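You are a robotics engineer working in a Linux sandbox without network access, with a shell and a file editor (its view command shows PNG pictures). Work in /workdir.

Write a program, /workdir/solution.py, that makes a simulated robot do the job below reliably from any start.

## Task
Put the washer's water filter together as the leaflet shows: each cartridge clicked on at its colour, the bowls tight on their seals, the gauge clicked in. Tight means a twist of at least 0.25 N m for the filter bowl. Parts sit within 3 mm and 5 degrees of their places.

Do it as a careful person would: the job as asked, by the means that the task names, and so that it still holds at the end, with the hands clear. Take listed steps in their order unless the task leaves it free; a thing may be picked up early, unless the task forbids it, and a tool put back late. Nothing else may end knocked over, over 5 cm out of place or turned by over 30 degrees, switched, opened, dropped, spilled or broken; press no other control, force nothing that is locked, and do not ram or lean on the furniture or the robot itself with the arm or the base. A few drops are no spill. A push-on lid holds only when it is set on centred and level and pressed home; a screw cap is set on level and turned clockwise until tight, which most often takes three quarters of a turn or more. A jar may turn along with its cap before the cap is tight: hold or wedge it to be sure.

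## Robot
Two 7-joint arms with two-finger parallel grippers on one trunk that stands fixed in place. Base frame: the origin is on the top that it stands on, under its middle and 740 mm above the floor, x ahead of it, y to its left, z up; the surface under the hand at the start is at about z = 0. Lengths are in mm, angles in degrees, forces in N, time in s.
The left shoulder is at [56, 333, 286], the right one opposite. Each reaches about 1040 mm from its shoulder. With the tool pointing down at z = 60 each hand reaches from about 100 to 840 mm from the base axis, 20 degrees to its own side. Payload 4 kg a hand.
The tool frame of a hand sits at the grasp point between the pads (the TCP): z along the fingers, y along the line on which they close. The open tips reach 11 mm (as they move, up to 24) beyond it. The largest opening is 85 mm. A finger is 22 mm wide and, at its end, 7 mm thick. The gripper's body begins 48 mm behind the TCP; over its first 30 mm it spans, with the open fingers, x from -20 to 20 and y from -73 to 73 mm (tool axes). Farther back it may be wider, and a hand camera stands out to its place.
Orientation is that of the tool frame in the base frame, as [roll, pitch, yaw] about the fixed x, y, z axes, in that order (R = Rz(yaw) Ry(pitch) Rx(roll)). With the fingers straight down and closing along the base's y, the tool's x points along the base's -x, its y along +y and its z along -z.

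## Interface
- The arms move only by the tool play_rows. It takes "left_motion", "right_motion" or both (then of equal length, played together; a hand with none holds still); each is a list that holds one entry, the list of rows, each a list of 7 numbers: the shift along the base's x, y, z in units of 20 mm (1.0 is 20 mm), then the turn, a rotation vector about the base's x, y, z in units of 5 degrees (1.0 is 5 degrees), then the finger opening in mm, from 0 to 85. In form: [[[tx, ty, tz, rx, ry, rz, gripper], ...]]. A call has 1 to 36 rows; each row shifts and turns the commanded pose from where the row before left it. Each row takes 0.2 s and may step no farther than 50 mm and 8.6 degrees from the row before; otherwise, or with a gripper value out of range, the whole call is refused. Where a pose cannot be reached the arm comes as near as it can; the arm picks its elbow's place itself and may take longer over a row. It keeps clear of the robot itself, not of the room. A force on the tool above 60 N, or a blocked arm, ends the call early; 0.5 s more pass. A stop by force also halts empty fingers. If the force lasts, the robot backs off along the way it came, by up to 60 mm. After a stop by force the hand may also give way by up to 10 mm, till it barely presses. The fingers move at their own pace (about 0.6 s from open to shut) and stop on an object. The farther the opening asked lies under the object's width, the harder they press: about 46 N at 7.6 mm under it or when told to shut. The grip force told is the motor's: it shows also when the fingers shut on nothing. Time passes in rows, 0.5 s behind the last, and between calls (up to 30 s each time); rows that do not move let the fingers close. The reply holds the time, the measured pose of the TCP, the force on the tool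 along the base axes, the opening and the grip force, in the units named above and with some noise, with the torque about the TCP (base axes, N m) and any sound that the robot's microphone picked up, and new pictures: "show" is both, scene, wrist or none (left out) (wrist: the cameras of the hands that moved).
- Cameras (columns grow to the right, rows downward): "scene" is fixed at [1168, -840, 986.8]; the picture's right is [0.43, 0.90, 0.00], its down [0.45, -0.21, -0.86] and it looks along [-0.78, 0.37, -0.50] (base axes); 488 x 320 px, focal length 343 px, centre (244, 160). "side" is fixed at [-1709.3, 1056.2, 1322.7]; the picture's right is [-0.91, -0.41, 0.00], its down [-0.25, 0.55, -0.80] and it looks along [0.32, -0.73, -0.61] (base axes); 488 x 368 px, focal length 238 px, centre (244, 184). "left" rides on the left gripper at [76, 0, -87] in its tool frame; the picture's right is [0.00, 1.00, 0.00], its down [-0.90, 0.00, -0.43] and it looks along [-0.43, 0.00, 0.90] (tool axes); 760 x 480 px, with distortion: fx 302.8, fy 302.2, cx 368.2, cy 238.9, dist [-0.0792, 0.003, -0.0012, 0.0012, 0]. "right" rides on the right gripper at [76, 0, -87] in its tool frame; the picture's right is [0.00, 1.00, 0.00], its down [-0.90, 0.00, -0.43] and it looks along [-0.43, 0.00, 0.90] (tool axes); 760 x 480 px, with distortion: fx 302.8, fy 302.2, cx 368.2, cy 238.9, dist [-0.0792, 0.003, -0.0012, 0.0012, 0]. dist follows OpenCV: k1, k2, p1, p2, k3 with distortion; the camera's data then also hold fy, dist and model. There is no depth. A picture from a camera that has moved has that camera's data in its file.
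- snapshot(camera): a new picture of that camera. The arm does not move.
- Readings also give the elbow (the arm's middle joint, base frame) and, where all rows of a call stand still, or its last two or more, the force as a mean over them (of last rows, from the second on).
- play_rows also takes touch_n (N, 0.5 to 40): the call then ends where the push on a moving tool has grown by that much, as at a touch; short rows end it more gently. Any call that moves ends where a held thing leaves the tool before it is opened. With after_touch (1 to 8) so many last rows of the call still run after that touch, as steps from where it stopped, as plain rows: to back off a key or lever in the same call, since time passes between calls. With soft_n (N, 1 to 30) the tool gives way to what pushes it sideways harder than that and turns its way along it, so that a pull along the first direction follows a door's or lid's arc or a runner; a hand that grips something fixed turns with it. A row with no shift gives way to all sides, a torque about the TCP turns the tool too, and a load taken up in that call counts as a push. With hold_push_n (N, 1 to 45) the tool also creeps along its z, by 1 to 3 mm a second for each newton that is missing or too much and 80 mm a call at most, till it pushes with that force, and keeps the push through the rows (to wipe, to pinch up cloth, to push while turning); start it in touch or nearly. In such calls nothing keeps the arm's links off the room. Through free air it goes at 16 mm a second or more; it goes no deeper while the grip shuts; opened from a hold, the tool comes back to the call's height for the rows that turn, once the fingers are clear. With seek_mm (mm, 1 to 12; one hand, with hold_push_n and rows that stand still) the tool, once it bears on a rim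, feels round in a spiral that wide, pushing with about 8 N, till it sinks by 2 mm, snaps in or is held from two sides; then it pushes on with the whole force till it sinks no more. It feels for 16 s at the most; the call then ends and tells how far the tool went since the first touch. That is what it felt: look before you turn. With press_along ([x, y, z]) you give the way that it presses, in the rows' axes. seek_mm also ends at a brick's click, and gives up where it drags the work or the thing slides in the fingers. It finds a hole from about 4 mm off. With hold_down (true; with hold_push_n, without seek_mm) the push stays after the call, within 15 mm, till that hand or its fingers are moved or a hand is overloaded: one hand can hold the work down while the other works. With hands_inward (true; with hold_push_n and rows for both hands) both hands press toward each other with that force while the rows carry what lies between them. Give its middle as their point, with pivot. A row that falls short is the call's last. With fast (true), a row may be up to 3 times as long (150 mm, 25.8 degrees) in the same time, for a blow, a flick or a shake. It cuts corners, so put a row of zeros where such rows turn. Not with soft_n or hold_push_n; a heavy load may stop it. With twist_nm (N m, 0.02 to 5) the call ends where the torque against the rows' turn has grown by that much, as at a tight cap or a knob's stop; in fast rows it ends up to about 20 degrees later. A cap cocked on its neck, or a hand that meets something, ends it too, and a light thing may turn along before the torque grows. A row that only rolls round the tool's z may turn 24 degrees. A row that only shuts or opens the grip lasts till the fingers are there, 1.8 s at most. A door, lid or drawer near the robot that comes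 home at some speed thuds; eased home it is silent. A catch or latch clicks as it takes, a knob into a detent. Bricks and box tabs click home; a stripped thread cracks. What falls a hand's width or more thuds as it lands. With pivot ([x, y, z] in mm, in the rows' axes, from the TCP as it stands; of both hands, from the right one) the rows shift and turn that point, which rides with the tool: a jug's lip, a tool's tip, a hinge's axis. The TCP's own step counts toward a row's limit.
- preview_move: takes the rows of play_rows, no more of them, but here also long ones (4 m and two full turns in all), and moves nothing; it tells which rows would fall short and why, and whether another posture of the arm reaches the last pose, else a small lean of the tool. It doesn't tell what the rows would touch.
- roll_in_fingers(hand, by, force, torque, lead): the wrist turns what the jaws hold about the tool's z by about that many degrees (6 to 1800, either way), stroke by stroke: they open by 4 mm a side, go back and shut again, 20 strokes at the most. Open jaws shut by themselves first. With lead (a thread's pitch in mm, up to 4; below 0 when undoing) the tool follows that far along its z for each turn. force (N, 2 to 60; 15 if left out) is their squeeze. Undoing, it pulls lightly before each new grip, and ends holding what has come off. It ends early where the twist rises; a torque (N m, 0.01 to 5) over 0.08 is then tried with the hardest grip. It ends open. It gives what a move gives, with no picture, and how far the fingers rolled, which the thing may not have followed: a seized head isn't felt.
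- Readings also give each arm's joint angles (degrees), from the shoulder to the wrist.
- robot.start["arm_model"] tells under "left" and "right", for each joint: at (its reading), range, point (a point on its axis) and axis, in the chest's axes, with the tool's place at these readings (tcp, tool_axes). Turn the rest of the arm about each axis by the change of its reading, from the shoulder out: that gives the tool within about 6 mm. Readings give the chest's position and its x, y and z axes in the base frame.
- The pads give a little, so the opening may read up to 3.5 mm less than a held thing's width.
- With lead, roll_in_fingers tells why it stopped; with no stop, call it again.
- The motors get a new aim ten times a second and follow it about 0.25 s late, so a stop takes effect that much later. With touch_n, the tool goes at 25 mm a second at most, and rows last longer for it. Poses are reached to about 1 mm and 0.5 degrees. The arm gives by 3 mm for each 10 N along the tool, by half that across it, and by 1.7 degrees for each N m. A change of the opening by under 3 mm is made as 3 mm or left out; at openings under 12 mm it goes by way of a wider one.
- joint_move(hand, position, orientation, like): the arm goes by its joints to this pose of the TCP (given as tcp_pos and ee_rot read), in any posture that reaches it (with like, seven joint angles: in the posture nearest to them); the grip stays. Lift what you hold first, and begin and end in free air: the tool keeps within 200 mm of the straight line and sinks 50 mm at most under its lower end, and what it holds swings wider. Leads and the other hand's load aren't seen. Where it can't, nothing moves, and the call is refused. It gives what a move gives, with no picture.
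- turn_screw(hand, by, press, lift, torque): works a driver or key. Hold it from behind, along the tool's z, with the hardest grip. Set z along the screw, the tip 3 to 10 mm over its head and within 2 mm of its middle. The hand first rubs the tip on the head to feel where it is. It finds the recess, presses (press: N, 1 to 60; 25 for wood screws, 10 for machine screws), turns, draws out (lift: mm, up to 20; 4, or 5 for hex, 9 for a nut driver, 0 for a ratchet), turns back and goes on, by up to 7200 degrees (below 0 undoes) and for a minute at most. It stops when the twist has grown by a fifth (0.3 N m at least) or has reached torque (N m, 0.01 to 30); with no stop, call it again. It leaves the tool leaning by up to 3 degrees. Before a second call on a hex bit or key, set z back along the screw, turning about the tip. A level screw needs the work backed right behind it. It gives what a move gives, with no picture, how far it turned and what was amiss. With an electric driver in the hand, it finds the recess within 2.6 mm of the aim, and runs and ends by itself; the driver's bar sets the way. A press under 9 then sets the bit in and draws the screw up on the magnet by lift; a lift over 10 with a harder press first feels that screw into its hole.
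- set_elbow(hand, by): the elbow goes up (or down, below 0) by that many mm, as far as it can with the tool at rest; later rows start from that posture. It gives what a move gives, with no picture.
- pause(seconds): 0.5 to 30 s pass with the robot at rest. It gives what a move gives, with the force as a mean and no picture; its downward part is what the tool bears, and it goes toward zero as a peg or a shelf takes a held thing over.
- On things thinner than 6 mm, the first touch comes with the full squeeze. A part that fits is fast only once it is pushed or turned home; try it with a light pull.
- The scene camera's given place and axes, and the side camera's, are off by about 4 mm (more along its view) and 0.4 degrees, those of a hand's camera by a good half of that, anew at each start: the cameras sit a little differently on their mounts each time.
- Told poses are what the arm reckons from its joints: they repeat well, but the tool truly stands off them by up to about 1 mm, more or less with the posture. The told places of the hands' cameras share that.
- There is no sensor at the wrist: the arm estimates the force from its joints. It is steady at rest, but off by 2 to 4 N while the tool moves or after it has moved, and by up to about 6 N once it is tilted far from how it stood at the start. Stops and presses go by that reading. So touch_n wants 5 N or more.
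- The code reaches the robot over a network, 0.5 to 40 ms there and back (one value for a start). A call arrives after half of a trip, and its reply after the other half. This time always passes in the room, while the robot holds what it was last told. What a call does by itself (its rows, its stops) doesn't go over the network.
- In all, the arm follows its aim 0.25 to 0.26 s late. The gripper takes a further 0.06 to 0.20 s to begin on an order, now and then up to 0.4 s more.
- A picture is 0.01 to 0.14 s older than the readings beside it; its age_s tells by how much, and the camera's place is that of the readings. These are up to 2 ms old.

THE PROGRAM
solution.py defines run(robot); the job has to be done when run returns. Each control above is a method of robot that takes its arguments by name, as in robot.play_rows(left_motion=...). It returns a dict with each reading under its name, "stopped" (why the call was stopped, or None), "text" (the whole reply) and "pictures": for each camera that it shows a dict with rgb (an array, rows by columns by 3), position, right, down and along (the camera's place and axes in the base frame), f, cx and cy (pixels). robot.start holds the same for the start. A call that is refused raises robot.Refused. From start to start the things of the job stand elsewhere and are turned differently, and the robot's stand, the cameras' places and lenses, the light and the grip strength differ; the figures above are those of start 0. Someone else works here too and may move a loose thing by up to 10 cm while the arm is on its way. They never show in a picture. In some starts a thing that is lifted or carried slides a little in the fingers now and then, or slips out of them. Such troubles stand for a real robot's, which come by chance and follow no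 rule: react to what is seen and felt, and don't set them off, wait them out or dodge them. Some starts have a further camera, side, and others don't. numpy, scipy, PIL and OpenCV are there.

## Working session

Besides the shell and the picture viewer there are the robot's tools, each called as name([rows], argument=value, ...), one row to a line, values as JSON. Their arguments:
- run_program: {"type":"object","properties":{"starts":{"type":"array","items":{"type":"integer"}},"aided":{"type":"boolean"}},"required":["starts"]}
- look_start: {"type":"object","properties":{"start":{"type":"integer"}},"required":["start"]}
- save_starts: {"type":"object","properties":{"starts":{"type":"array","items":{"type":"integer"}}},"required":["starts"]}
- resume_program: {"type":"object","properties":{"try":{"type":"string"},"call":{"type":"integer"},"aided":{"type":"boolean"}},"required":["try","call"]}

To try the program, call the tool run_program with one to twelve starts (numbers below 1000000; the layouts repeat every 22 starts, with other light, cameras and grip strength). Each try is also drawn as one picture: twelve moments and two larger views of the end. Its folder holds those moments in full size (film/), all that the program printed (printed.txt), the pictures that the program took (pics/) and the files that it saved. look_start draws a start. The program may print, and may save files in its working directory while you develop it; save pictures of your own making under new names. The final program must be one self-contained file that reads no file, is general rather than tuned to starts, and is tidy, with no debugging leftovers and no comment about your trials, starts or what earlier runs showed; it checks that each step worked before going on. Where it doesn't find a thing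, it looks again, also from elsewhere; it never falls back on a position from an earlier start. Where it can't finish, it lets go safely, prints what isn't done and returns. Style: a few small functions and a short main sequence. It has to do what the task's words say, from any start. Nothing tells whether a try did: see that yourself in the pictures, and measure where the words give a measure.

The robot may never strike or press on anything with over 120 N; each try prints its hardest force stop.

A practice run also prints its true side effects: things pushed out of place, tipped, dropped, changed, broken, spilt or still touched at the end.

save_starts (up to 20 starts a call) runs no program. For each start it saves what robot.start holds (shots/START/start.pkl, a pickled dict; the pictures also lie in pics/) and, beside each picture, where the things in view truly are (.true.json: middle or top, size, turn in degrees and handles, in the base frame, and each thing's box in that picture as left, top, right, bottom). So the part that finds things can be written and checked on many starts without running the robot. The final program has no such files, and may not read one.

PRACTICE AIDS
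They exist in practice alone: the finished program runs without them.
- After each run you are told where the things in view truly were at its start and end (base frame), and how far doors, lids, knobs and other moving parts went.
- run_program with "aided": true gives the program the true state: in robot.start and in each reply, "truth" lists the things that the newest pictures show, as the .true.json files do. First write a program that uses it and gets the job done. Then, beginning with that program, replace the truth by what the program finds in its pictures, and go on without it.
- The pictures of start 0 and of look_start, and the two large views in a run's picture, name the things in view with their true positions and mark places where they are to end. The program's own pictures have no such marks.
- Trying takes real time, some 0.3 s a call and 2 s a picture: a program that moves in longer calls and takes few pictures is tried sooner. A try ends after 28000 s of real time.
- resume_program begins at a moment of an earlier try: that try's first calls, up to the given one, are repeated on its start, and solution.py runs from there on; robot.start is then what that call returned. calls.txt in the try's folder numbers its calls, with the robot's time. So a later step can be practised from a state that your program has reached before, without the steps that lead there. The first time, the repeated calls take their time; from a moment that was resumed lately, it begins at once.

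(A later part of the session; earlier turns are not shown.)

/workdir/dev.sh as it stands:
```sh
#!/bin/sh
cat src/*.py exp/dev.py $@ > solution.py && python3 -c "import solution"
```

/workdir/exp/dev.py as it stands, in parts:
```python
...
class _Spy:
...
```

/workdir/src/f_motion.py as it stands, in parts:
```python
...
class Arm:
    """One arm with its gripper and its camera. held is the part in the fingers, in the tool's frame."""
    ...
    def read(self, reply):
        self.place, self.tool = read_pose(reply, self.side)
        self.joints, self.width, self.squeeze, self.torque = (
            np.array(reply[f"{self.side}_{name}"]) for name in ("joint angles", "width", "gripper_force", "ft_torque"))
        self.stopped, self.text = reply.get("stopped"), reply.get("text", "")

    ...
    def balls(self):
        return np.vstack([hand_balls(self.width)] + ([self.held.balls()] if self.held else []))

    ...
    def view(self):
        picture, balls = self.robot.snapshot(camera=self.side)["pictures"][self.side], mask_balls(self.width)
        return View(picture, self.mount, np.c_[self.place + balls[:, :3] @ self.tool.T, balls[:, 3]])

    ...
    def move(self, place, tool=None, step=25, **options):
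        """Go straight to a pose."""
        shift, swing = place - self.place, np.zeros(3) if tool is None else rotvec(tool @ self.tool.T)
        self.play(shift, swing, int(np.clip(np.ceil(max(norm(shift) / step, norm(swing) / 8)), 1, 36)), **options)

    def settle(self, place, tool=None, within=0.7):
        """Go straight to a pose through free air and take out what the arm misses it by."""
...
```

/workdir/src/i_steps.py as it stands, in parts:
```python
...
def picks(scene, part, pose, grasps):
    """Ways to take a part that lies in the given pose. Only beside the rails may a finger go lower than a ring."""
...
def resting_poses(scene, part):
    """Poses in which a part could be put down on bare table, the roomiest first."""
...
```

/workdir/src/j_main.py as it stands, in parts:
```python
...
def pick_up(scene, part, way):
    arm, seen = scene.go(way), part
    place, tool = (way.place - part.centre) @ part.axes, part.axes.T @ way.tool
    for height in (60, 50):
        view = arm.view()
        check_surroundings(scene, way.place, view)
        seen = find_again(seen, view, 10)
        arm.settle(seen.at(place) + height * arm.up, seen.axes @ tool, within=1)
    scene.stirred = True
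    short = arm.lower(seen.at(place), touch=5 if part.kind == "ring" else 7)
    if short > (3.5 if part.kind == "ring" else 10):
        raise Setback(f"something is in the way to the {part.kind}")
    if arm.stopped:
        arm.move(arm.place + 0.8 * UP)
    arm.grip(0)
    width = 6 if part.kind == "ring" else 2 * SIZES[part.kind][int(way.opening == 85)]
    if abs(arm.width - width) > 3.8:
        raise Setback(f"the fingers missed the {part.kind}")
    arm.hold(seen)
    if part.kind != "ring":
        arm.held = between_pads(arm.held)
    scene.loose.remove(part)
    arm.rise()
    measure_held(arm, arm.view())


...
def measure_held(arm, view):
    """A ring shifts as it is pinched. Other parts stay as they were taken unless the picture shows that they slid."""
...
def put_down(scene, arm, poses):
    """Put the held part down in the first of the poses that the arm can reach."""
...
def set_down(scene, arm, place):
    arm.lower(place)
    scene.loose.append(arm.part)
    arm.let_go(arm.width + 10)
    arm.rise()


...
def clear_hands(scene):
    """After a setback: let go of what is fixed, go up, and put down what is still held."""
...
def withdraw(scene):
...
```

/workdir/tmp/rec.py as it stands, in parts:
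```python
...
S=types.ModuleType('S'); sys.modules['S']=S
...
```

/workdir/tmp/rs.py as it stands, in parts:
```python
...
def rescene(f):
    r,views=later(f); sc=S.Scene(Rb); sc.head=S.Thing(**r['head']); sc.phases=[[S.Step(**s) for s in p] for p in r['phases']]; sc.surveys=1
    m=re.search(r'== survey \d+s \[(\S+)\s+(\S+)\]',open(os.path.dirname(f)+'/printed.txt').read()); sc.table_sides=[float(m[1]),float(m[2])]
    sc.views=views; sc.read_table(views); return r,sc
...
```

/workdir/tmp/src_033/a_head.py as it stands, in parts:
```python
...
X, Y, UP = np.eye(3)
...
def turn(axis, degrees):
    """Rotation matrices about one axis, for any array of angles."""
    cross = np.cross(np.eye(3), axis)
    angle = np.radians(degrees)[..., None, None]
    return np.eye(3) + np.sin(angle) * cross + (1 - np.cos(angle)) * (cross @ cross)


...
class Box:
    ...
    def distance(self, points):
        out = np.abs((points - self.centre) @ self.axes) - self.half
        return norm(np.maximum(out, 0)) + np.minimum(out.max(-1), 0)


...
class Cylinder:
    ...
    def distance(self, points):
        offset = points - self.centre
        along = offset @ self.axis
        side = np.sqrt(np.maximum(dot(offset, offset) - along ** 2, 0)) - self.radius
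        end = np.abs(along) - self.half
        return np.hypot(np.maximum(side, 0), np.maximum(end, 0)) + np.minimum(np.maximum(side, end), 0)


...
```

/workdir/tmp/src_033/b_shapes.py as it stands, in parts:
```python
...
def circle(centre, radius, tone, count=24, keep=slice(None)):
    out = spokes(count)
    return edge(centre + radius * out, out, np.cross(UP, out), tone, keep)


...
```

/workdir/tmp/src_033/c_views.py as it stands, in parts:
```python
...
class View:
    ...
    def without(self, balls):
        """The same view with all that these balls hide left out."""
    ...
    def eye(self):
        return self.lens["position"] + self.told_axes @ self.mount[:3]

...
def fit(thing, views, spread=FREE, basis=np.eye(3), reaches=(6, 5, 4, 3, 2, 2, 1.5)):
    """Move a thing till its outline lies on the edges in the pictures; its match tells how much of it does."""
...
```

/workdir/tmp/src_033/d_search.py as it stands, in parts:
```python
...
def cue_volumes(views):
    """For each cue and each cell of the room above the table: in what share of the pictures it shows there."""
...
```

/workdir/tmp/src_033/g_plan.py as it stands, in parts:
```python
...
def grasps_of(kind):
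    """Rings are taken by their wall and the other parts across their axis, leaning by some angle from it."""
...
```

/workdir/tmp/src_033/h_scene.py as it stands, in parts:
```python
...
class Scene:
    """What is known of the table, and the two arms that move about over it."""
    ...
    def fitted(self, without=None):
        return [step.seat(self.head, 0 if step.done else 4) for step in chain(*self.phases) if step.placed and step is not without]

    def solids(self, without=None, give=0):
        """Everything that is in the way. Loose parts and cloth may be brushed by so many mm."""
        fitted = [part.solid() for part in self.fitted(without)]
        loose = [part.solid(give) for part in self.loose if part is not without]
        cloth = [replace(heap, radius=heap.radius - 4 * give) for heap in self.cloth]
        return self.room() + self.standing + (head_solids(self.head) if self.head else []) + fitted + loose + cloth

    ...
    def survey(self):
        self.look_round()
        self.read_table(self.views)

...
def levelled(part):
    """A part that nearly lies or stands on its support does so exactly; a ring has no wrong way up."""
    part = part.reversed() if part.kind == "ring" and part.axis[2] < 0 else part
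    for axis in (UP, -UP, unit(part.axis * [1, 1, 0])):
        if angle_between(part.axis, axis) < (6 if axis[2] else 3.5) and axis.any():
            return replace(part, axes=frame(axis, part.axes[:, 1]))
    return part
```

View /workdir/runs/034_start76/pics/065_right.png

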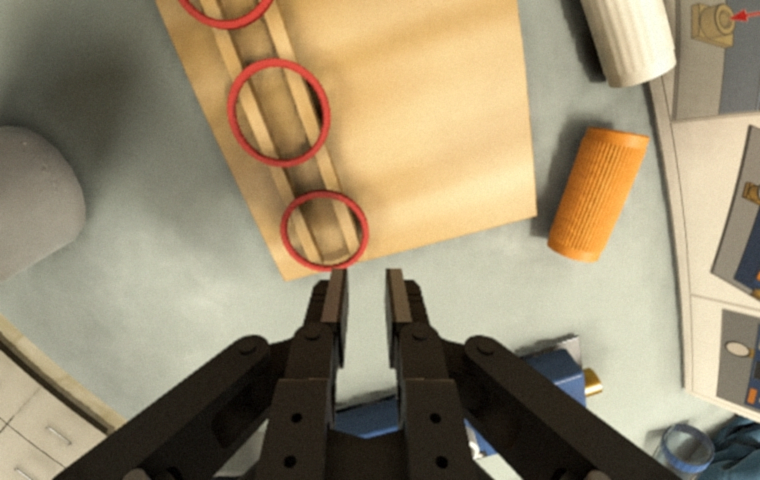

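```bash
cd /workdir && sed -n '562,672p' runs/034_start76/printed.txt | grep "ring\|rows" | cut -c1-200; grep -n "snapshot" runs/034_start76/calls.txt | awk -F'[ :]' '$2>410 && $2<440' | head; sed -n '415,428p' runs/034_start76/calls.txt | cut -c1-200
```

```text
Setback: the fingers missed the ring
  #425 rows[0.0, 0.0, 108.6]r0o0 r t1183 p[490.9, -240.5, 131.7] F[1.5, -0.4, 1.7] Tz-0.23 w0.0/36.7  
  #451 rows[0.0, 0.0, 0.0]r0o85 r t1240 p[394.0, -552.5, 293.9] F[1.4, 0.5, 1.6] Tz0.12 w84.9/0.1  
   > ring m0.97 at[270.  338.9  18.2] tilt0.0 err[-0.   0.9 -0.8] truetilt0 
   > ring m0.60 at[ 559.9 -210.3    1.8] tilt0.0 err[-0.1 -0.3 -0.2] truetilt180 
== pick_up t1289 ring right cost8 open16 tilt0 place[270.  313.4  40.2]
  #472 rows[0.0, 0.0, 0.0]r0o16 r t1333 p[355.8, -442.3, 280.0] F[1.0, 1.6, 1.4] Tz-0.04 w15.6/0.0  
   > find_again ring m0.94 at[271.  338.2  18.2] tilt0.0 err[ 1.   0.2 -0.8] truetilt0 moved [ 1.  -0.7  0. ]
  #478 rows[1.4, -1.0, -50.0]r0o16 touc12 r t1345 p[271.6, 312.1, 100.6] F[-0.9, 0.5, 1.3] Tz-0.22 w15.6/0.0  
   > find_again ring m0.98 at[271.5 338.8  18.2] tilt0.0 err[ 1.5  0.8 -0.8] truetilt0 moved [0.5 0.6 0. ]
  #480 rows[-0.1, 1.2, -10.4]r1o16 touc12 r t1346 p[271.7, 313.3, 89.4] F[-0.4, 0.8, 2.3] Tz-0.2 w15.6/0.2  
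  #481 rows[-0.2, -0.0, -49.2]r0o16 touc5 r t1348 p[271.4, 313.5, 41.7] F[-0.1, -0.3, 3.2] Tz0.06 w15.9/0.7  
  #482 rows[0.0, 0.0, 0.0]r0o0 r t1350 p[271.4, 313.5, 41.7] F[-0.2, -0.6, 2.8] Tz0.02 w5.7/44.2  
  #483 rows[0.0, 0.0, 108.5]r0o0 r t1351 p[271.0, 313.1, 149.1] F[-0.4, 0.9, 0.8] Tz-0.15 w5.7/43.8  
   > held ring m1.00 at[273.7 338.8 122.2] tilt3.8 err[ 2.7  1.8 -4.8] truetilt0 in tool [-2.7 25.8 26.8] [0.02, -0.07, -1.0]
== set_on t1351 ring
   > held ring m1.00 at[220.5 -14.1 179.9] tilt1.5 err[ 0.5  1.9 -2.1] truetilt4 in tool [-1.6 24.7 24.4] [0.02, -0.04, -1.0]
  #488 rows[5.8, -4.5, 0.0]r2o0 r t1356 p[241.2, -36.2, 206.0] F[-1.4, 1.5, 1.9] Tz-0.12 w5.7/44.2  
  #489 rows[-0.2, -0.1, -110.0]r0o0 touc7 r t1362 p[241.4, -36.3, 95.4] F[0.8, 0.9, 2.7] Tz-0.07 w5.7/43.8  
   > held ring m0.97 at[225.  -19.3  72.4] tilt4.4 err[0.  0.7 0.4] truetilt3 in tool [-0.2 24.6 21.9] [-0.03, -0.0, -1.0]
  #491 rows[0.3, -0.1, 0.0]r4o0 r t1362 p[241.5, -36.5, 96.1] F[0.5, 1.5, 3.3] Tz-0.18 w5.7/43.3  
  #492 rows[0.2, 0.1, -0.7]r0o0 r t1363 p[241.6, -36.4, 95.2] F[0.0, 1.2, 3.6] Tz-0.1 w5.7/43.9  
  #493 rows[0.1, -0.0, -17.2]r0o0 touc7 r t1364 p[241.5, -36.1, 77.9] F[0.5, 0.5, 3.3] Tz-0.15 w5.7/44.0  
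  #494 rows[0.0, 0.0, 0.0]r0o14 r t1366 p[241.4, -36.2, 77.6] F[0.6, 0.4, 3.4] Tz-0.15 w14.1/0.1  
  #495 rows[-6.0, 6.4, 128.4]r0o14 r t1367 p[235.1, -29.7, 206.3] F[-0.5, 0.6, 1.0] Tz-0.06 w14.1/0.1  
== feel_top t1368 ring
  #498 rows[0.0, 0.0, 0.0]r0o50 r t1370 p[225.3, -17.5, 200.7] F[0.7, 1.2, 1.4] Tz-0.08 w50.1/0.1  
  #501 rows[0.1, 0.5, -70.8]r0o50 touc12 r t1375 p[225.4, -17.7, 99.9] F[-0.6, 0.3, 2.7] Tz-0.19 w50.1/0.1  
  #502 rows[0.3, -0.2, -45.1]r0o50 touc7 r t1378 p[225.4, -17.1, 61.0] F[0.2, 0.8, 3.7] Tz-0.15 w50.1/0.0   the force on the tool changed by as much as was asked; the 
  #503 rows[0.0, 0.0, 110.6]r0o50 r t1380 p[225.1, -17.5, 171.8] F[0.1, 0.9, 0.8] Tz-0.16 w50.1/0.0  
== pick_up t1380 ring right cost12 open16 tilt0 place[ 541.9 -228.3   23.8]
  #504 rows[0.0, 0.0, 0.0]r0o16 r t1381 p[225.3, -17.3, 171.6] F[-0.3, 0.2, 1.8] Tz-0.19 w15.9/0.0  
413:413 1130.5 s snapshot
415:415 1133.0 s snapshot
418:418 1172.8 s snapshot
420:420 1175.3 s snapshot
434:434 1200.5 s snapshot
415 1133.0 s snapshot
416 1164.5 s play_rows
417 1172.8 s joint_move
418 1172.8 s snapshot
419 1175.3 s play_rows
420 1175.3 s snapshot
421 1177.0 s play_rows
422 1177.7 s play_rows
423 1180.2 s play_rows
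424 1181.7 s play_rows
425 1183.2 s play_rows
426 1185.3 s joint_move
427 1187.2 s joint_move
428 1189.8 s joint_move
```

```bash
cd /workdir && python3 - <<'EOF'
p='src/j_main.py'
s=open(p).read()
s=s.replace("""    if arm.stopped:
        arm.move(arm.place + 0.8 * UP)
""","""    if arm.stopped and part.kind != "ring":
        arm.move(arm.place + 0.8 * UP)
""")
open(p,'w').write(s)
EOF
cat > exp/ringtest.py <<'EOF'


_T = {'i': 0}
_lower, _grip = Arm.lower, Arm.grip
def lower(self, place, tool=None, touch=7):
    if touch == 5 and _T['v'][0]: return _lower(self, place - 2.5 * UP, tool, touch) - 2.5
    return _lower(self, place, tool, touch)
def grip(self, opening):
    _grip(self, _T['v'][1] if opening == 0 else opening)
    if opening == 0: print('TEST', _T['i'], _T['v'], 'tcp', self.place[2], 'w', self.width, self.squeeze)
Arm.lower, Arm.grip = lower, grip
def assemble(scene):
    _T['v'] = (0, 0)
    clear_hands(scene); scene.survey()
    grasps = grasps_of('ring')
    while _T['i'] < 32:
        _T['i'] += 1; _T['v'] = [(0, 0), (1, 0), (1, 2), (1, 0)][_T['i'] % 4]
        rings = [p for p in scene.loose if p.kind == 'ring']
        options = [(way.cost + grasps.costs[key[1]] + 30 * (part.centre[2] < 10) + scene.rng.uniform(0, 6), way, part) for part in rings for key, way in picks(scene, part, part, grasps).items()]
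        _, way, part = min(options, key=lambda o: o[0])
        pick_up(scene, part, way); arm = way.arm
        for d in (60, -60): arm.move(arm.place + d * Y, turn(UP, d / 4) @ arm.tool)
        measure_held(arm, arm.view())
        if part.centre[2] > 10 and _T['i'] > 8: put_down(scene, arm, resting_poses(scene, part))
        else:
            arm.settle(way.place + 30 * UP); set_down(scene, arm, way.place - 2 * UP)
        print('TEST ok')
        scene.loose[-1] = levelled(fit(replace(scene.loose[-1], axes=np.eye(3)), [arm.view()], (5, 5, 1e-3, 1e-3, 1e-3, 1e-3)))
        scene.loose[-1].centre[2] = 19 if scene.loose[-1].centre[2] > 10 else 2
def run(robot):
    scene = Scene(_Spy(robot))
    for _ in range(12):
        try: assemble(scene); break
        except Setback as e: print('TEST Setback:', e)
    withdraw(scene)
EOF
./dev.sh exp/ringtest.py
```

```text
(no output)
```

run_program(starts=[11,44], aided=true)

```text
start 11: the program ran to its end; ended at 1138 s after 682 calls; force stops 0; side effects: none; picture: runs/035_start11/film.png
truly, at the start (base frame, mm): filter head middle [224.0, -140.0, 30.0], turned 18.0 degrees; seal ring middle [247.0, 228.0, 19.0], turned -91.0 degrees; seal ring middle [245.0, 156.0, 19.0], turned -91.0 degrees; seal ring middle [244.0, 84.0, 19.0], turned -91.0 degrees; sediment cartridge middle [361.0, 146.0, 24.0], turned -44.0 degrees; filter bowl middle [327.0, -363.0, 35.0], turned 170.0 degrees; carbon cartridge middle [354.0, 197.0, 24.0], turned -53.0 degrees; filter bowl middle [250.0, -442.0, 35.0], turned 176.0 degrees; resin cartridge middle [376.0, 87.0, 24.0], turned -2.0 degrees; filter bowl middle [134.0, -452.0, 32.0], turned -136.0 degrees; pressure gauge middle [179.0, -389.0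, 25.0], turned 152.0 degrees; filter leaflet middle [571.0, -78.0, 133.0], turned -87.0 degrees; seal board middle [290.0, 155.0, 9.0], turned -91.0 degrees
truly, at the end (base frame, mm): filter head middle [224.0, -140.0, 30.0], turned 18.0 degrees; seal ring middle [283.0, 360.0, 2.0], turned 164.0 degrees; seal ring middle [482.0, 252.0, 2.0], turned 121.0 degrees; seal ring middle [420.0, 362.0, 2.0], turned -15.0 degrees; sediment cartridge middle [360.0, 144.0, 24.0], turned -122.0 degrees; filter bowl middle [327.0, -363.0, 35.0], turned 170.0 degrees; carbon cartridge middle [356.0, 200.0, 24.0], turned 46.0 degrees; filter bowl middle [250.0, -442.0, 35.0], turned 176.0 degrees; resin cartridge middle [376.0, 84.0, 24.0], turned -85.0 degrees; filter bowl middle [134.0, -452.0, 32.0], turned -136.0 degrees; pressure gauge middle [179.0, -389.0, 25.0], turned 152.0 degrees; blue shorts middle [539.0, -499.0, 33.0], its own corners (two of the hem, then the upper outer ends) [[493.0, -489.0, 1.0], [502.0, -619.0, 1.0], [607.0, -617.0, 6.0], [632.0, -469.0, 2.0]], the middle of its top edge [559.0, -575.0, 1.0], 18% lying open; bowl board middle [253.0, -424.0, 11.0], turned -105.0 degrees; iron middle [140.0, 670.0, 215.0], turned 70.0 degrees; filter leaflet middle [571.0, -78.0, 133.0], turned -87.0 degrees; seal board middle [290.0, 156.0, 9.0], turned -91.0 degrees
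truly, parts that move: iron heat dial turns from 0 (shut) to 270 (open) degrees: 0 at the start, 0 to 0 on the way, 0 at the end
, 103, 57, 73, 129] dq1 
  #666 snap left
   > find_again sediment m0.96 at[360.  144.9  25.7] tilt90.0 err[-0.   0.9  1.7] truetilt91 moved [0.6 1.1 0. ]
   > find_again carbon m0.73 at[356.4 200.1  23.7] tilt90.0 err[ 0.4  0.1 -0.3] truetilt90 moved [0.3 0.3 0. ]
   > find_again resin m0.91 at[375.8  84.3  23.4] tilt90.0 err[-0.2  0.3 -0.6] truetilt91 moved [-0.3  0.   0. ]
   > find_again ring m1.00 at[419.8 361.3   2. ] tilt0.0 err[-0.2 -0.7 -0. ] truetilt0 moved [ 0.2 -1.  -0. ]
   > find_again ring m1.00 at[481.5 253.9   2. ] tilt0.0 err[-0.5 -0.1 -0. ] truetilt0 moved [ 0.2 -0.3 -0. ]
   > find_again ring m1.00 at[481.5 253.9   2. ] tilt0.0 err[-0.5 -0.1 -0. ] truetilt0 moved [ 0.2 -0.3 -0. ]
  #667 rows[-0.3, 0.3, -50.0]r0o16 touc12 l t1117 p[474.8, 229.4, 83.6] F[0.5, 0.3, 1.2] Tz0.24 w16.1/0.0  
  #668 snap left
   > find_again ring m1.00 at[481.3 254.1   2. ] tilt0.0 err[-0.7  0.1 -0. ] truetilt0 moved [-0.3  0.2 -0. ]
  #669 rows[-0.1, 0.1, -9.6]r0o16 touc12 l t1118 p[474.3, 229.8, 74.1] F[0.6, -1.9, 1.1] Tz0.17 w16.1/0.1  
  #670 rows[0.4, -0.3, -50.1]r0o16 touc5 l t1120 p[474.6, 230.2, 24.1] F[0.4, -1.3, 2.2] Tz0.0 w16.1/0.3  
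  #671 rows[0.0, 0.0, 0.0]r0o0 l t1122 p[474.8, 230.0, 24.0] F[-0.4, -0.7, 2.9] Tz0.06 w5.5/47.0  
TEST 32 (0, 0) tcp 24.0 w 5.5 47.0
  #672 rows[0.0, 0.0, 110.0]r0o0 l t1123 p[474.3, 229.9, 134.2] F[0.9, -1.0, -1.8] Tz0.11 w5.5/46.6  
  #673 snap left
   > held ring m1.00 at[480.5 252.5 112.1] tilt0.7 err[-0.5  0.5  0.1] truetilt0 in tool [ 0.1 23.5 22.1] [0.01, -0.0, -1.0]
  #674 rows[0.0, 60.0, 0.0]r15o0 l t1125 p[474.5, 290.2, 133.4] F[0.2, -2.0, -0.3] Tz0.15 w5.5/46.9  
  #675 rows[0.0, -60.0, 0.0]r15o0 l t1126 p[474.6, 229.9, 133.6] F[0.9, 0.2, 0.7] Tz0.12 w5.5/46.9  
  #676 snap left
   > held ring m1.00 at[480.5 252.5 111.3] tilt0.8 err[-0.5  0.5 -0.7] truetilt0 in tool [ 0.3 23.4 22.3] [0.01, -0.01, -1.0]
  #677 rows[0.1, -0.3, -79.6]r0o0 touc12 l t1130 p[474.5, 229.4, 53.6] F[0.8, -0.2, 1.2] Tz0.18 w5.5/46.8  
  #678 rows[0.2, 0.2, -31.6]r0o0 touc7 l t1131 p[474.9, 229.2, 23.8] F[0.3, -1.3, 3.2] Tz0.19 w5.5/46.8  
  #679 rows[0.0, 0.0, 0.0]r0o16 l t1133 p[474.5, 227.7, 23.8] F[0.4, -1.6, 4.9] Tz-0.1 w16.1/0.0  
  #680 rows[0.0, 0.0, 110.2]r0o16 l t1134 p[473.9, 229.4, 133.1] F[-0.4, -1.2, -1.9] Tz-0.08 w16.1/0.1  
TEST ok
  #681 snap left
== withdraw t1134
== clear_hands t1134
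  #682 jm l t1138 p[466.4, 477.0, 229.7] F[1.1, -1.7, 0.1] Tz-0.04 w16.1/0.0 q[-64, 48, -84, 94, 48, 83, 65] dq2 
== clear_hands t1138

start 44: the program ran to its end; ended at 524 s after 259 calls; force stops 0; side effects: none; picture: runs/035_start44/film.png
truly, at the start (base frame, mm): filter head middle [197.0, -90.0, 30.0], turned -55.0 degrees; seal ring middle [254.0, 263.0, 19.0], turned -91.0 degrees; seal ring middle [253.0, 191.0, 19.0], turned -91.0 degrees; seal ring middle [253.0, 119.0, 19.0], turned -91.0 degrees; sediment cartridge middle [377.0, 186.0, 24.0], turned 144.0 degrees; filter bowl middle [302.0, -308.0, 35.0], turned 163.0 degrees; carbon cartridge middle [395.0, 331.0, 16.0], turned 86.0 degrees; filter bowl middle [314.0, -429.0, 35.0], turned 26.0 degrees; resin cartridge middle [343.0, 122.0, 47.0], turned -91.0 degrees; filter bowl middle [228.0, -398.0, 35.0], turned -113.0 degrees; pressure gauge middle [210.0, -285.0, 25.0], turned 88.0 degrees; filter leaflet middle [562.0, 6.0, 133.0], turned -92.0 degrees; seal board middle [298.0, 191.0, 9.0], turned -91.0 degrees; bowl board middle [280.0, -370.0, 11.0], turned -89.0 degrees; blue shorts middle [539.0, -449.0, 33.0], its own corners (two of the hem, then the upper outer ends) [[493.0, -439.0, 1.0], [502.0, -569.0, 1.0], [607.0, -567.0, 6.0], [632.0, -419.0, 2.0]], the middle of its top edge [559.0, -525.0, 1.0], 18% lying open
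truly, at the end (base frame, mm): filter head middle [197.0, -90.0, 30.0], turned -55.0 degrees; seal ring middle [276.0, 293.0, 11.0], turned -152.0 degrees; seal ring middle [263.0, 192.0, 19.0], turned -88.0 degrees; seal ring middle [254.0, 118.0, 19.0], turned -90.0 degrees; sediment cartridge middle [377.0, 186.0, 24.0], turned 144.0 degrees; filter bowl middle [302.0, -308.0, 35.0], turned 163.0 degrees; carbon cartridge middle [395.0, 331.0, 16.0], turned 86.0 degrees; filter bowl middle [314.0, -429.0, 35.0], turned 26.0 degrees; resin cartridge middle [342.0, 122.0, 47.0], turned -91.0 degrees; filter bowl middle [228.0, -398.0, 35.0], turned -113.0 degrees; pressure gauge middle [210.0, -285.0, 25.0], turned 88.0 degrees; blue shorts middle [539.0, -449.0, 33.0], its own corners (two of the hem, then the upper outer ends) [[493.0, -439.0, 1.0], [502.0, -569.0, 1.0], [607.0, -567.0, 6.0], [632.0, -419.0, 2.0]], the middle of its top edge [559.0, -525.0, 1.0], 18% lying open; iron middle [140.0, 720.0, 215.0], turned 70.0 degrees; bowl board middle [280.0, -370.0, 11.0], turned -89.0 degrees; seal board middle [298.0, 191.0, 9.0], turned -91.0 degrees
truly, parts that move: iron heat dial turns from 0 (shut) to 270 (open) degrees: 0 at the start, 0 to 0 on the way, 0 at the end
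[287.1, 191.0, 37.6] F[-1.2, -2.3, 3.4] Tz0.06 w6.0/41.1  
TEST 9 (1, 0) tcp 37.6 w 6.0 41.1
  #249 rows[0.0, 0.0, 112.4]r0o0 r t508 p[287.6, 190.3, 150.8] F[0.4, -0.7, 2.0] Tz0.04 w6.0/40.7  
  #250 snap right
   > held ring m1.00 at[264.6 190.5 133. ] tilt0.8 err[ 1.6 -1.5  1. ] truetilt0 in tool [  0.2 -23.1  17.7] [0.01, -0.0, -1.0]
  #251 rows[0.0, 60.0, 0.0]r15o0 r t509 p[287.3, 250.6, 150.0] F[-1.1, -1.9, 1.9] Tz0.11 w6.0/40.3  
  #252 rows[0.0, -60.0, 0.0]r15o0 r t510 p[287.0, 190.1, 150.5] F[-0.8, 0.0, 1.5] Tz-0.11 w6.0/41.3  
  #253 snap right
   > held ring m1.00 at[263.9 190.7 133.2] tilt0.4 err[ 0.9 -0.3  1.2] truetilt1 in tool [  0.5 -23.1  17.3] [0.01, -0.0, -1.0]
== put_down t510
TEST Setback: there is no room to put the ring down
== clear_hands t510
== put_down t510
TEST Setback: there is no room to put the ring down
== clear_hands t510
== put_down t510
TEST Setback: there is no room to put the ring down
== clear_hands t510
== put_down t510
TEST Setback: there is no room to put the ring down
== clear_hands t510
== put_down t510
TEST Setback: there is no room to put the ring down
== clear_hands t510
== put_down t510
TEST Setback: there is no room to put the ring down
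== clear_hands t510
== put_down t510
TEST Setback: there is no room to put the ring down
== clear_hands t510
== put_down t510
TEST Setback: there is no room to put the ring down
== clear_hands t510
== put_down t510
TEST Setback: there is no room to put the ring down
== clear_hands t510
== put_down t510
TEST Setback: there is no room to put the ring down
== clear_hands t510
== put_down t510
TEST Setback: there is no room to put the ring down
== withdraw t510
== clear_hands t510
== put_down t510
== clear_hands t510
== put_down t510
  #254 rows[0.0, 0.0, -131.0]r0o0 touc7 r t516 p[287.3, 190.7, 36.6] F[0.2, -1.5, 2.8] Tz-0.06 w6.0/40.9   the force on the tool changed by as much as was asked; the 
  #255 rows[-0.3, -0.6, -17.1]r0o0 touc7 r t518 p[287.6, 191.2, 35.5] F[0.2, -1.1, 2.9] Tz-0.05 w6.0/40.5   the force on the tool changed by as much as was asked; the 
  #256 rows[0.0, 0.0, 0.0]r0o16 r t519 p[287.6, 190.7, 35.4] F[0.4, -1.0, 2.5] Tz-0.01 w15.9/0.0  
  #257 rows[0.0, 0.0, 114.6]r0o16 r t520 p[287.3, 190.1, 150.4] F[-0.1, -0.9, 1.2] Tz-0.07 w15.9/0.1  
  #258 jm r t522 p[505.1, -87.0, 228.1] F[-0.7, 1.0, 0.7] Tz-0.04 w15.9/0.2 q[51, 33, 35, 81, -17, 71, 31] dq0 
  #259 jm r t524 p[488.9, -399.0, 286.9] F[0.9, -0.2, 1.6] Tz-0.15 w15.9/0.1 q[24, 22, 47, 89, -16, 76, 26] dq0
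```

```bash
cd /workdir && for s in 11 44; do grep "^TEST" runs/035_start$s/printed.txt | tr '\n' ' ' | sed 's/TEST \([0-9]\)/\n\1/g; s/TEST//g' | cut -c1-150; echo; done
```

```text
1 (1, 0) tcp 41.6 w 5.5 47.6  ok  Setback: the carbon is not where it was 
3 (1, 0) tcp 41.2 w 6.0 47.3  ok 
4 (0, 0) tcp 41.4 w 6.0 46.8  ok 
5 (1, 0) tcp 41.4 w 5.5 46.5  ok 
6 (1, 2) tcp 41.7 w 5.5 18.9  ok 
7 (1, 0) tcp 41.5 w 6.0 46.9  ok 
8 (0, 0) tcp 41.2 w 6.0 47.1  ok 
9 (1, 0) tcp 41.4 w 6.0 46.9  ok 
10 (1, 2) tcp 41.4 w 5.5 47.2  ok 
11 (1, 0) tcp 40.9 w 5.5 47.2  ok 
12 (0, 0) tcp 23.9 w 5.5 46.6  ok 
13 (1, 0) tcp 24.2 w 5.5 46.7  ok 
14 (1, 2) tcp 24.0 w 5.5 47.0  ok 
15 (1, 0) tcp 24.1 w 5.5 47.3  ok 
16 (0, 0) tcp 24.0 w 6.0 46.4  ok 
17 (1, 0) tcp 24.0 w 6.0 47.3  ok 
18 (1, 2) tcp 23.9 w 5.5 18.1  ok 
19 (1, 0) tcp 24.3 w 6.0 46.8  ok 
20 (0, 0) tcp 23.9 w 5.5 47.2  ok 
21 (1, 0) tcp 24.1 w 5.5 47.1  ok 
22 (1, 2) tcp 24.0 w 6.0 47.4  ok 
23 (1, 0) tcp 24.0 w 5.5 46.6  ok 
24 (0, 0) tcp 24.0 w 6.0 46.8  ok 
25 (1, 0) tcp 23.9 w 6.0 47.6  ok 
26 (1, 2) tcp 24.0 w 6.0 47.0  ok 
27 (1, 0) tcp 24.2 w 5.5 47.0  ok 
28 (0, 0) tcp 23.9 w 6.0 47.0  ok 
29 (1, 0) tcp 24.0 w 6.0 48.0  ok 
30 (1, 2) tcp 24.2 w 5.5 47.2  ok 
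31 (1, 0) tcp 23.9 w 5.5 46.7  ok 
32 (0, 0) tcp 24.0 w 5.5 47.0  ok 


1 (1, 0) tcp 41.1 w 6.0 41.4  ok 
2 (1, 2) tcp 41.3 w 6.0 16.1  ok 
3 (1, 0) tcp 40.8 w 5.6 41.0  ok 
4 (0, 0) tcp 41.3 w 5.6 41.2  ok 
5 (1, 0) tcp 41.2 w 5.6 40.8  ok 
6 (1, 2) tcp 40.9 w 6.0 16.0  ok 
7 (1, 0) tcp 40.8 w 6.0 41.4  Setback: the ring slipped out of the fingers 
8 (0, 0) tcp 41.1 w 5.6 41.5  ok 
9 (1, 0) tcp 37.6 w 6.0 41.1  Setback: there is no room to put the ring down  Setback: there is no room to put the ring down  Setback: there is no roo
```

```bash
cd /workdir && cat tmp/rs.py; ls runs/035_start44/*survey*; ls runs/035_start11/*survey*; cat tmp/bench.py | head -50
```

```text
from first import *
def rescene(f):
    r,views=later(f); sc=S.Scene(Rb); sc.head=S.Thing(**r['head']); sc.phases=[[S.Step(**s) for s in p] for p in r['phases']]; sc.surveys=1
    m=re.search(r'== survey \d+s \[(\S+)\s+(\S+)\]',open(os.path.dirname(f)+'/printed.txt').read()); sc.table_sides=[float(m[1]),float(m[2])]
    sc.views=views; sc.read_table(views); return r,sc
if __name__=='__main__':
  for f in sys.argv[1:]:
    r,sc=rescene(f); print(f[8:],'head %.2f'%sc.head.match,''.join('D' if s.done else 'p' if s.placed else '.' for p in sc.phases for s in p),*['%s %.2f %s t%.0f;'%(t.kind,t.match,t.centre.round(),S.angle_between(t.axis,S.UP)) for t in sc.loose],flush=True)
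runs/035_start44/rec_0213_survey.pkl
runs/035_start11/rec_0102_survey.pkl
"""bench.py RUN_or_REC...: per find: match, best rank of a candidate that leads to it / how many do; best false match"""
from rs import *
import time
NAME={'ring':'seal ring','bowl':'filter bowl','gauge':'pressure gauge'}
_c,_f,_s=S.candidates,S.fit,S.search; LOG=[]
def search(kind,views,volumes,count=1,taken=(),**k):
    if kind not in S.SIZES: return _s(kind,views,volumes,count,taken,**k)
    c=_c(kind,volumes,taken); rank=[]; 
    for i,x in enumerate(c): rank.append(0 if i==0 or x.match>c[i-1].match else rank[-1]+1)
    fits={}
    def fit(t,*a,**kk):
        r=_f(t,*a,**kk)
        if any(t is x for x in c): fits[id(t)]=r
        return r
    S.candidates=lambda *a: c; S.fit=fit
    try: out=_s(kind,views,volumes,count,taken,**k)
    finally: S.candidates,S.fit=_c,_f
    good=[t for t in out if t.match>S.LEAST_MATCH[kind]]; s=kind[:3]
    for t in good:
        rs=[rank[i] for i,x in enumerate(c) if S.norm(fits[id(x)].centre-t.centre)<8]
        e=min([S.norm(t.centre-u['centre']) for u in TRUTH if u['name']==NAME.get(kind,kind+' cartridge')],default=0)
        s+=' %.2f#%s/%d%s'%(t.match,min(rs,default='-'),len(rs),'!%.0f'%e if e>5 else '')
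    s+=' MISSING%d'%(count-len(good))*(count>len(good))
    w=max([r for r in list(fits.values())+out if all(S.norm(r.centre-t.centre)>45 for t in good)],key=lambda r:r.match,default=None)
    if w: s+=' f%.2f'%w.match+('(%d,%d,%d n%d)'%(*w.centre,sum(len(S.trace(w,v,2)[0])>20 for v in views)))*bool(w.match>S.LEAST_MATCH[kind]-0.05)
    LOG.append(s); return out
S.search=search
for f in sys.argv[1:]:
    LOG.clear(); t0=time.time()
    try:
        if f.endswith('.pkl'): TRUTH=pickle.load(open(f,'rb'))['truth']; rescene(f)
        else: TRUTH=[]; sc,views=first(f); sc.read_table(views)
    except S.Setback as e: LOG.append(str(e))
    print(f[8:].replace('_start','_').replace('rec_','').replace('_survey.pkl',''),'%.0fs'%(time.time()-t0),' | '.join(LOG),flush=True)
```

```bash
cd /workdir && ./dev.sh && cd tmp && cat first.py | head -30 && cat > y1.py <<'EOF'
from rs import *
import cv2, numpy as np
r,sc=rescene(sys.argv[1])
part=[t for t in sc.loose if t.kind=='ring'][0]
spots=sc.clearings
room=np.min([s.distance(spots+20*S.UP) for s in sc.solids(part)],0)
print(len(spots),(room>55).sum()); print(np.c_[spots[:,:2],room][room>40].round().tolist())
views=[v.without([b for p in sc.fitted() for b in p.balls()]) for v in sc.views]
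vol=S.cue_volumes(views)
im=np.dstack([vol['blue'][:,:,2]>0.4,vol['wood'][:,:,2]>0.4,vol['edges'][:,:,0]>0.45]).astype(np.uint8)*255
im=cv2.resize(im,None,fx=3,fy=3,interpolation=0)
for s,rm in zip(spots,room): cv2.circle(im,(int((s[1]+760)/4*3),int((s[0]+100)/4*3)),3,(255,255,255) if rm>55 else (128,128,128),-1)
cv2.imwrite('o.png',im[::-1,::-1])
EOF
timeout 280 python3 y1.py ../runs/035_start44/rec_0213_survey.pkl
```

```text
from rec import *
import json,re,os
CAM=np.array([[0,1,0],[-.9,0,-.43],[-.43,0,.9]]).T; u,_,v=np.linalg.svd(CAM); CAM=u@v
START=pickle.load(open('/workdir/shots/0/start.pkl','rb'))
class Rb: start=START
def load(f,mount,w=85):
    lens=json.load(open(f.replace('.png','.json'))); lens['position']=np.array(lens['position']); lens['rgb']=cv2.imread(f)[...,::-1]
    tool=np.array([lens['right'],lens['down'],lens['along']]).T@CAM.T; place=lens['position']-tool@S.CAMERA_AT; b=S.mask_balls(w)
    v=S.View(lens,mount,np.c_[place+b[:,:3]@tool.T,b[:,3]]); v.place,v.tool=place,tool; return v
def first(run):
    """scene and the views of a run's first survey"""
    sc=S.Scene(Rb); mounts={a.side:a.mount for a in sc.arms}; views=[]; right=False
    for f in sorted(glob.glob(f'{run}/pics/*.png'),key=lambda p:int(p.split('/')[-1].split('_')[0])):
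        if '/000_' in f: continue
        side=f[:-4].split('_')[-1]; v=load(f,mounts[side])
        if v.place[2]<240 or (right and side=='left'): break
        right=side=='right'; views.append(v)
    sc.views=views; sc.surveys=1
    return sc,views
def later(f):
    r=pickle.load(open(f,'rb')); ms={}
    return r,[view(p,ms.setdefault(p['side'],p['mount'])) for p in r['views']]
97 84
[[124.0, -600.0, 181.0], [124.0, -568.0, 153.0], [124.0, -536.0, 125.0], [124.0, -504.0, 98.0], [124.0, -472.0, 76.0], [124.0, -440.0, 62.0], [124.0, -408.0, 46.0], [124.0, -248.0, 49.0], [124.0, -216.0, 64.0], [124.0, 136.0, 93.0], [124.0, 168.0, 110.0], [124.0, 200.0, 90.0], [124.0, 232.0, 62.0], [156.0, -600.0, 167.0], [156.0, -568.0, 138.0], [156.0, -536.0, 110.0], [156.0, -504.0, 82.0], [156.0, 136.0, 70.0], [156.0, 168.0, 81.0], [156.0, 200.0, 99.0], [156.0, 232.0, 82.0], [156.0, 264.0, 61.0], [156.0, 296.0, 47.0], [156.0, 360.0, 46.0], [156.0, 392.0, 59.0], [156.0, 424.0, 79.0], [188.0, -600.0, 155.0], [188.0, -568.0, 125.0], [188.0, -536.0, 95.0], [188.0, 360.0, 76.0], [188.0, 392.0, 87.0], [188.0, 424.0, 96.0], [220.0, -600.0, 147.0], [220.0, -568.0, 118.0], [220.0, -536.0, 86.0], [220.0, 360.0, 62.0], [220.0, 392.0, 88.0], [220.0, 424.0, 96.0], [252.0, -600.0, 137.0], [252.0, -568.0, 106.0], [252.0, 392.0, 77.0], [252.0, 424.0, 96.0], [284.0, -600.0, 135.0], [284.0, -568.0, 103.0], [284.0, 8.0, 60.0], [284.0, 392.0, 75.0], [284.0, 424.0, 96.0], [316.0, -600.0, 140.0], [316.0, -568.0, 109.0], [316.0, -536.0, 79.0], [316.0, -24.0, 68.0], [316.0, 8.0, 86.0], [316.0, 424.0, 85.0], [348.0, -600.0, 135.0], [348.0, -568.0, 117.0], [348.0, -536.0, 87.0], [348.0, -216.0, 53.0], [348.0, -88.0, 57.0], [348.0, -56.0, 75.0], [348.0, -24.0, 93.0], [348.0, 8.0, 98.0], [348.0, 424.0, 75.0], [380.0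, -600.0, 110.0], [380.0, -568.0, 90.0], [380.0, -536.0, 74.0], [380.0, -216.0, 75.0], [380.0, -184.0, 56.0], [380.0, -152.0, 51.0], [380.0, -120.0, 65.0], [380.0, -88.0, 81.0], [380.0, -56.0, 82.0], [380.0, -24.0, 83.0], [380.0, 8.0, 84.0], [380.0, 424.0, 76.0], [412.0, -600.0, 87.0], [412.0, -568.0, 64.0], [412.0, -248.0, 63.0], [412.0, -216.0, 49.0], [412.0, -56.0, 52.0], [412.0, -24.0, 53.0], [412.0, 8.0, 54.0], [412.0, 40.0, 55.0], [412.0, 424.0, 78.0], [444.0, -280.0, 75.0], [444.0, -248.0, 45.0], [444.0, 424.0, 80.0], [476.0, -280.0, 71.0], [476.0, 392.0, 63.0], [476.0, 424.0, 90.0], [508.0, -280.0, 71.0], [508.0, 328.0, 74.0], [508.0, 360.0, 74.0], [508.0, 392.0, 87.0], [508.0, 424.0, 108.0], [540.0, -280.0, 70.0], [540.0, 424.0, 132.0]]
```

View /workdir/tmp/o.png

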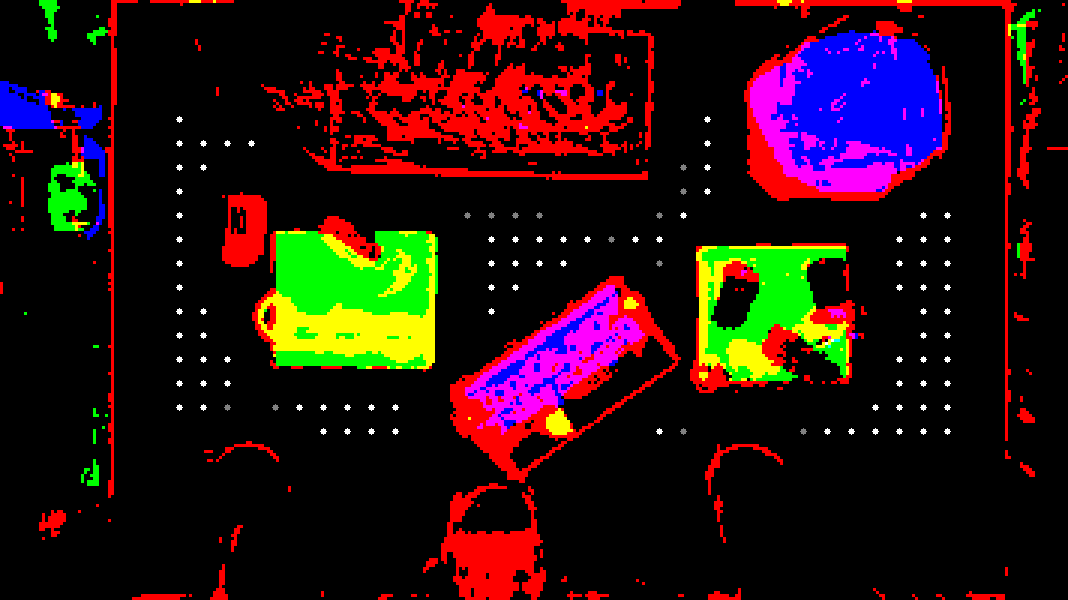

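```bash
cd /workdir && sed -n '1270,1474p' runs/034_start76/printed.txt | grep -v " jm \|snap \|r0o66\|r0o5[0-9]\|rows\[0.0, 0.0, 0.0\]r" | cut -c1-220 | head -60; grep -c "has not gone home" runs/0*/printed.txt | grep -v ":0"
```

```text
  #945 rows[0.0, 0.0, 109.2]r0o0 l t2513 p[232.6, -383.3, 185.3] F[-3.0, -1.9, -1.0] Tz-0.19 w53.7/45.7  
   > held bowl m0.84 at[ 232.7 -382.2  162.5] tilt0.4 err[ 0.7 -0.2 -0.5] truetilt1 in tool [ 6.9 -0.  21.8] [-0.26, -0.0, -0.97]
== set_on t2513 bowl
  #951 rows[1.9, 10.4, 0.0]r1o0 touc10 l t2522 p[177.7, -137.3, 216.3] F[-1.5, -2.9, -0.8] Tz-0.13 w53.7/45.6  
DROP bowl mid from [ -30.7 -123.6  193.8]
Setback: the bowl slipped out of the fingers
== clear_hands t2524
== survey 42s [-632.  564.] [0.2 1.  0. ] 
   > head m0.88 at[222.6 -47.3  30. ] tilt0.0 err[0.6 0.7 0. ] truetilt0 
   > bowl m0.89 at[ 321.2 -354.1   34.2] tilt90.0 err[ 0.2 -1.1 -0.8] truetilt90 
   > bowl m0.87 at[  88.8 -147.5   26.4] tilt90.0 err[-0.2  0.5 -0.6] truetilt90 
   > bowl m0.72 at[ 427.1 -273.6   25.6] tilt90.0 err[ 1.1 -1.6 -1.4] truetilt89 
   > gauge m0.84 at[ 120.3 -293.5   18.6] tilt90.0 err[ 0.3 -0.5 -0.4] truetilt90 
   > leaflet [array([542.4,  57.4, 119.9]), array([592.1,  58.8,  70. ])]
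== choose 4s [22.0, 49.0, 49.0]
== pick_up t2630 bowl right cost11 open68 tilt60 place[ 324.5 -375.8   34.2]
   > find_again bowl m0.74 at[ 321.1 -353.    34.2] tilt90.0 err[ 0.1  0.  -0.8] truetilt90 moved [-0.1  1.1 -0. ]
  #1001 rows[-0.3, 1.3, -50.2]r0o68 touc12 r t2672 p[324.3, -375.2, 93.9] F[-0.1, 0.3, 5.4] Tz0.12 w68.4/0.1  
   > find_again bowl m0.68 at[ 321.1 -350.2   34.2] tilt90.0 err[ 0.1  2.8 -0.8] truetilt90 moved [-0.   2.8 -0. ]
  #1003 rows[-0.1, 3.3, -9.7]r1o68 touc12 r t2673 p[324.0, -371.2, 84.9] F[-0.4, 0.6, 7.2] Tz0.02 w68.4/0.0  
  #1004 rows[0.2, -0.7, -0.7]r0o68 r t2673 p[325.1, -372.1, 83.7] F[-0.9, 0.6, 6.6] Tz-0.1 w68.4/0.1  
  #1005 rows[-0.9, 0.2, 0.5]r0o68 r t2674 p[323.4, -372.1, 83.8] F[-0.5, 1.2, 5.9] Tz-0.08 w68.4/0.1  
  #1006 rows[0.8, 0.2, -49.6]r0o68 touc7 r t2677 p[324.4, -372.0, 34.2] F[-0.8, -0.3, 5.4] Tz-0.21 w68.4/0.1  
  #1008 rows[0.0, 0.0, 110.2]r0o0 r t2679 p[323.9, -372.0, 144.3] F[-0.8, -0.6, 2.2] Tz-0.06 w52.8/45.7  
   > held bowl m0.87 at[ 320.7 -346.3  145.3] tilt79.5 err[-0.3  5.7  0.3] truetilt90 in tool [13.8  0.3 21.9] [-0.33, 0.0, -0.94]
== set_on t2679 bowl
   > held bowl m0.87 at[141.8  -7.7 203.3] tilt0.1 err[ 1.8  1.3 -5.7] truetilt10 in tool [13.8  0.3 21.9] [-0.33, 0.0, -0.94]
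   > measure_head head m0.86 at[222.7 -47.8  30. ] tilt0.0 err[0.7 0.2 0. ] truetilt0 moved [ 0.3 -0.5 -0. ]
  #1015 rows[0.1, -0.5, 0.0]r0o0 r t2694 p[137.4, -11.6, 228.5] F[-0.2, -1.2, 0.3] Tz-0.22 w52.8/45.8  
  #1016 rows[0.2, -0.3, -87.2]r0o0 touc7 r t2698 p[136.8, -12.1, 141.6] F[1.9, -1.1, 0.8] Tz-0.21 w52.8/44.9  
   > held bowl m0.87 at[141.1  -8.4 116.3] tilt0.1 err[ 1.1  0.6 -5.7] truetilt10 in tool [13.8  0.3 21.9] [-0.33, 0.0, -0.94]
   > measure_head head m0.80 at[222.6 -47.9  30. ] tilt0.0 err[0.6 0.1 0. ] truetilt0 moved [-0.2 -0.1 -0. ]
  #1018 rows[0.6, -0.1, 0.0]r0o0 r t2698 p[137.0, -12.0, 141.9] F[1.9, -1.0, 0.8] Tz-0.21 w52.8/45.0  
  #1019 rows[0.4, -0.2, -15.6]r0o0 touc7 r t2700 p[137.8, -12.0, 125.9] F[0.9, -1.0, 2.2] Tz-0.18 w52.8/45.0  
  #1022 rows[-0.2, 0.2, 109.6]r0o63 r t2705 p[138.1, -12.7, 227.1] F[0.3, -1.1, 0.4] Tz0.03 w62.7/0.0  
== screw_tight t2705 bowl
   > measure_head head m0.86 at[222.4 -47.2  30. ] tilt0.0 err[0.4 0.8 0. ] truetilt0 moved [-0.3  0.7  0. ]
   > twist 0.03 [([222.0, -48.0, 30.0], -7.0), ([142.0, -8.0, 85.0], 128.0)]
   > twist 0.04 [([222.0, -48.0, 30.0], -7.0), ([141.0, -8.0, 85.0], -145.0)]
   > twist 0.02 [([222.0, -48.0, 30.0], -7.0), ([141.0, -8.0, 85.0], 74.0)]
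   > twist 0.03 [([222.0, -48.0, 30.0], -7.0), ([141.0, -8.0, 85.0], 159.0)]
  #1064 rows[-0.3, 0.7, -0.5]r1o66 r t2792 p[140.7, -7.7, 134.0] F[0.4, -0.4, 0.9] Tz-0.04 w66.3/0.0  
   > twist 0.05 [([222.0, -48.0, 30.0], -7.0), ([142.0, -7.0, 85.0], -116.0)]
  #1074 rows[-0.4, -0.8, 0.6]r1o66 r t2813 p[140.7, -7.9, 134.4] F[1.1, -1.7, 1.2] Tz-0.03 w65.7/0.0  
   > twist 0.08 [([222.0, -48.0, 30.0], -7.0), ([141.0, -8.0, 85.0], -33.0)]
   > twist 0.05 [([222.0, -48.0, 30.0], -7.0), ([142.0, -8.0, 85.0], 52.0)]
   > twist 0.08 [([222.0, -48.0, 30.0], -7.0), ([141.0, -8.0, 85.0], 137.0)]
   > twist 0.04 [([222.0, -48.0, 30.0], -7.0), ([142.0, -8.0, 85.0], -139.0)]
== feel_top t2890 bowl
   > measure_head head m0.92 at[222.6 -47.2  30. ] tilt0.0 err[0.6 0.8 0. ] truetilt0 moved [0.3 0.  0. ]
  #1111 rows[0.3, -0.4, -69.6]r0o0 touc12 r t2900 p[141.8, -7.9, 194.3] F[-0.4, -1.2, 2.7] Tz-0.09 w0.0/34.5  
  #1112 rows[0.0, 0.4, -46.2]r0o0 touc7 r t2902 p[141.8, -7.3, 153.9] F[0.4, -0.7, 3.6] Tz0.01 w0.0/35.8   the force on the tool changed by as much as was asked; the 
  #1113 rows[0.0, 0.0, 109.8]r0o0 r t2904 p[141.2, -8.3, 263.6] F[-0.1, -0.7, 2.5] Tz-0.14 w0.0/34.3  
Setback: the bowl did not come tight
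```

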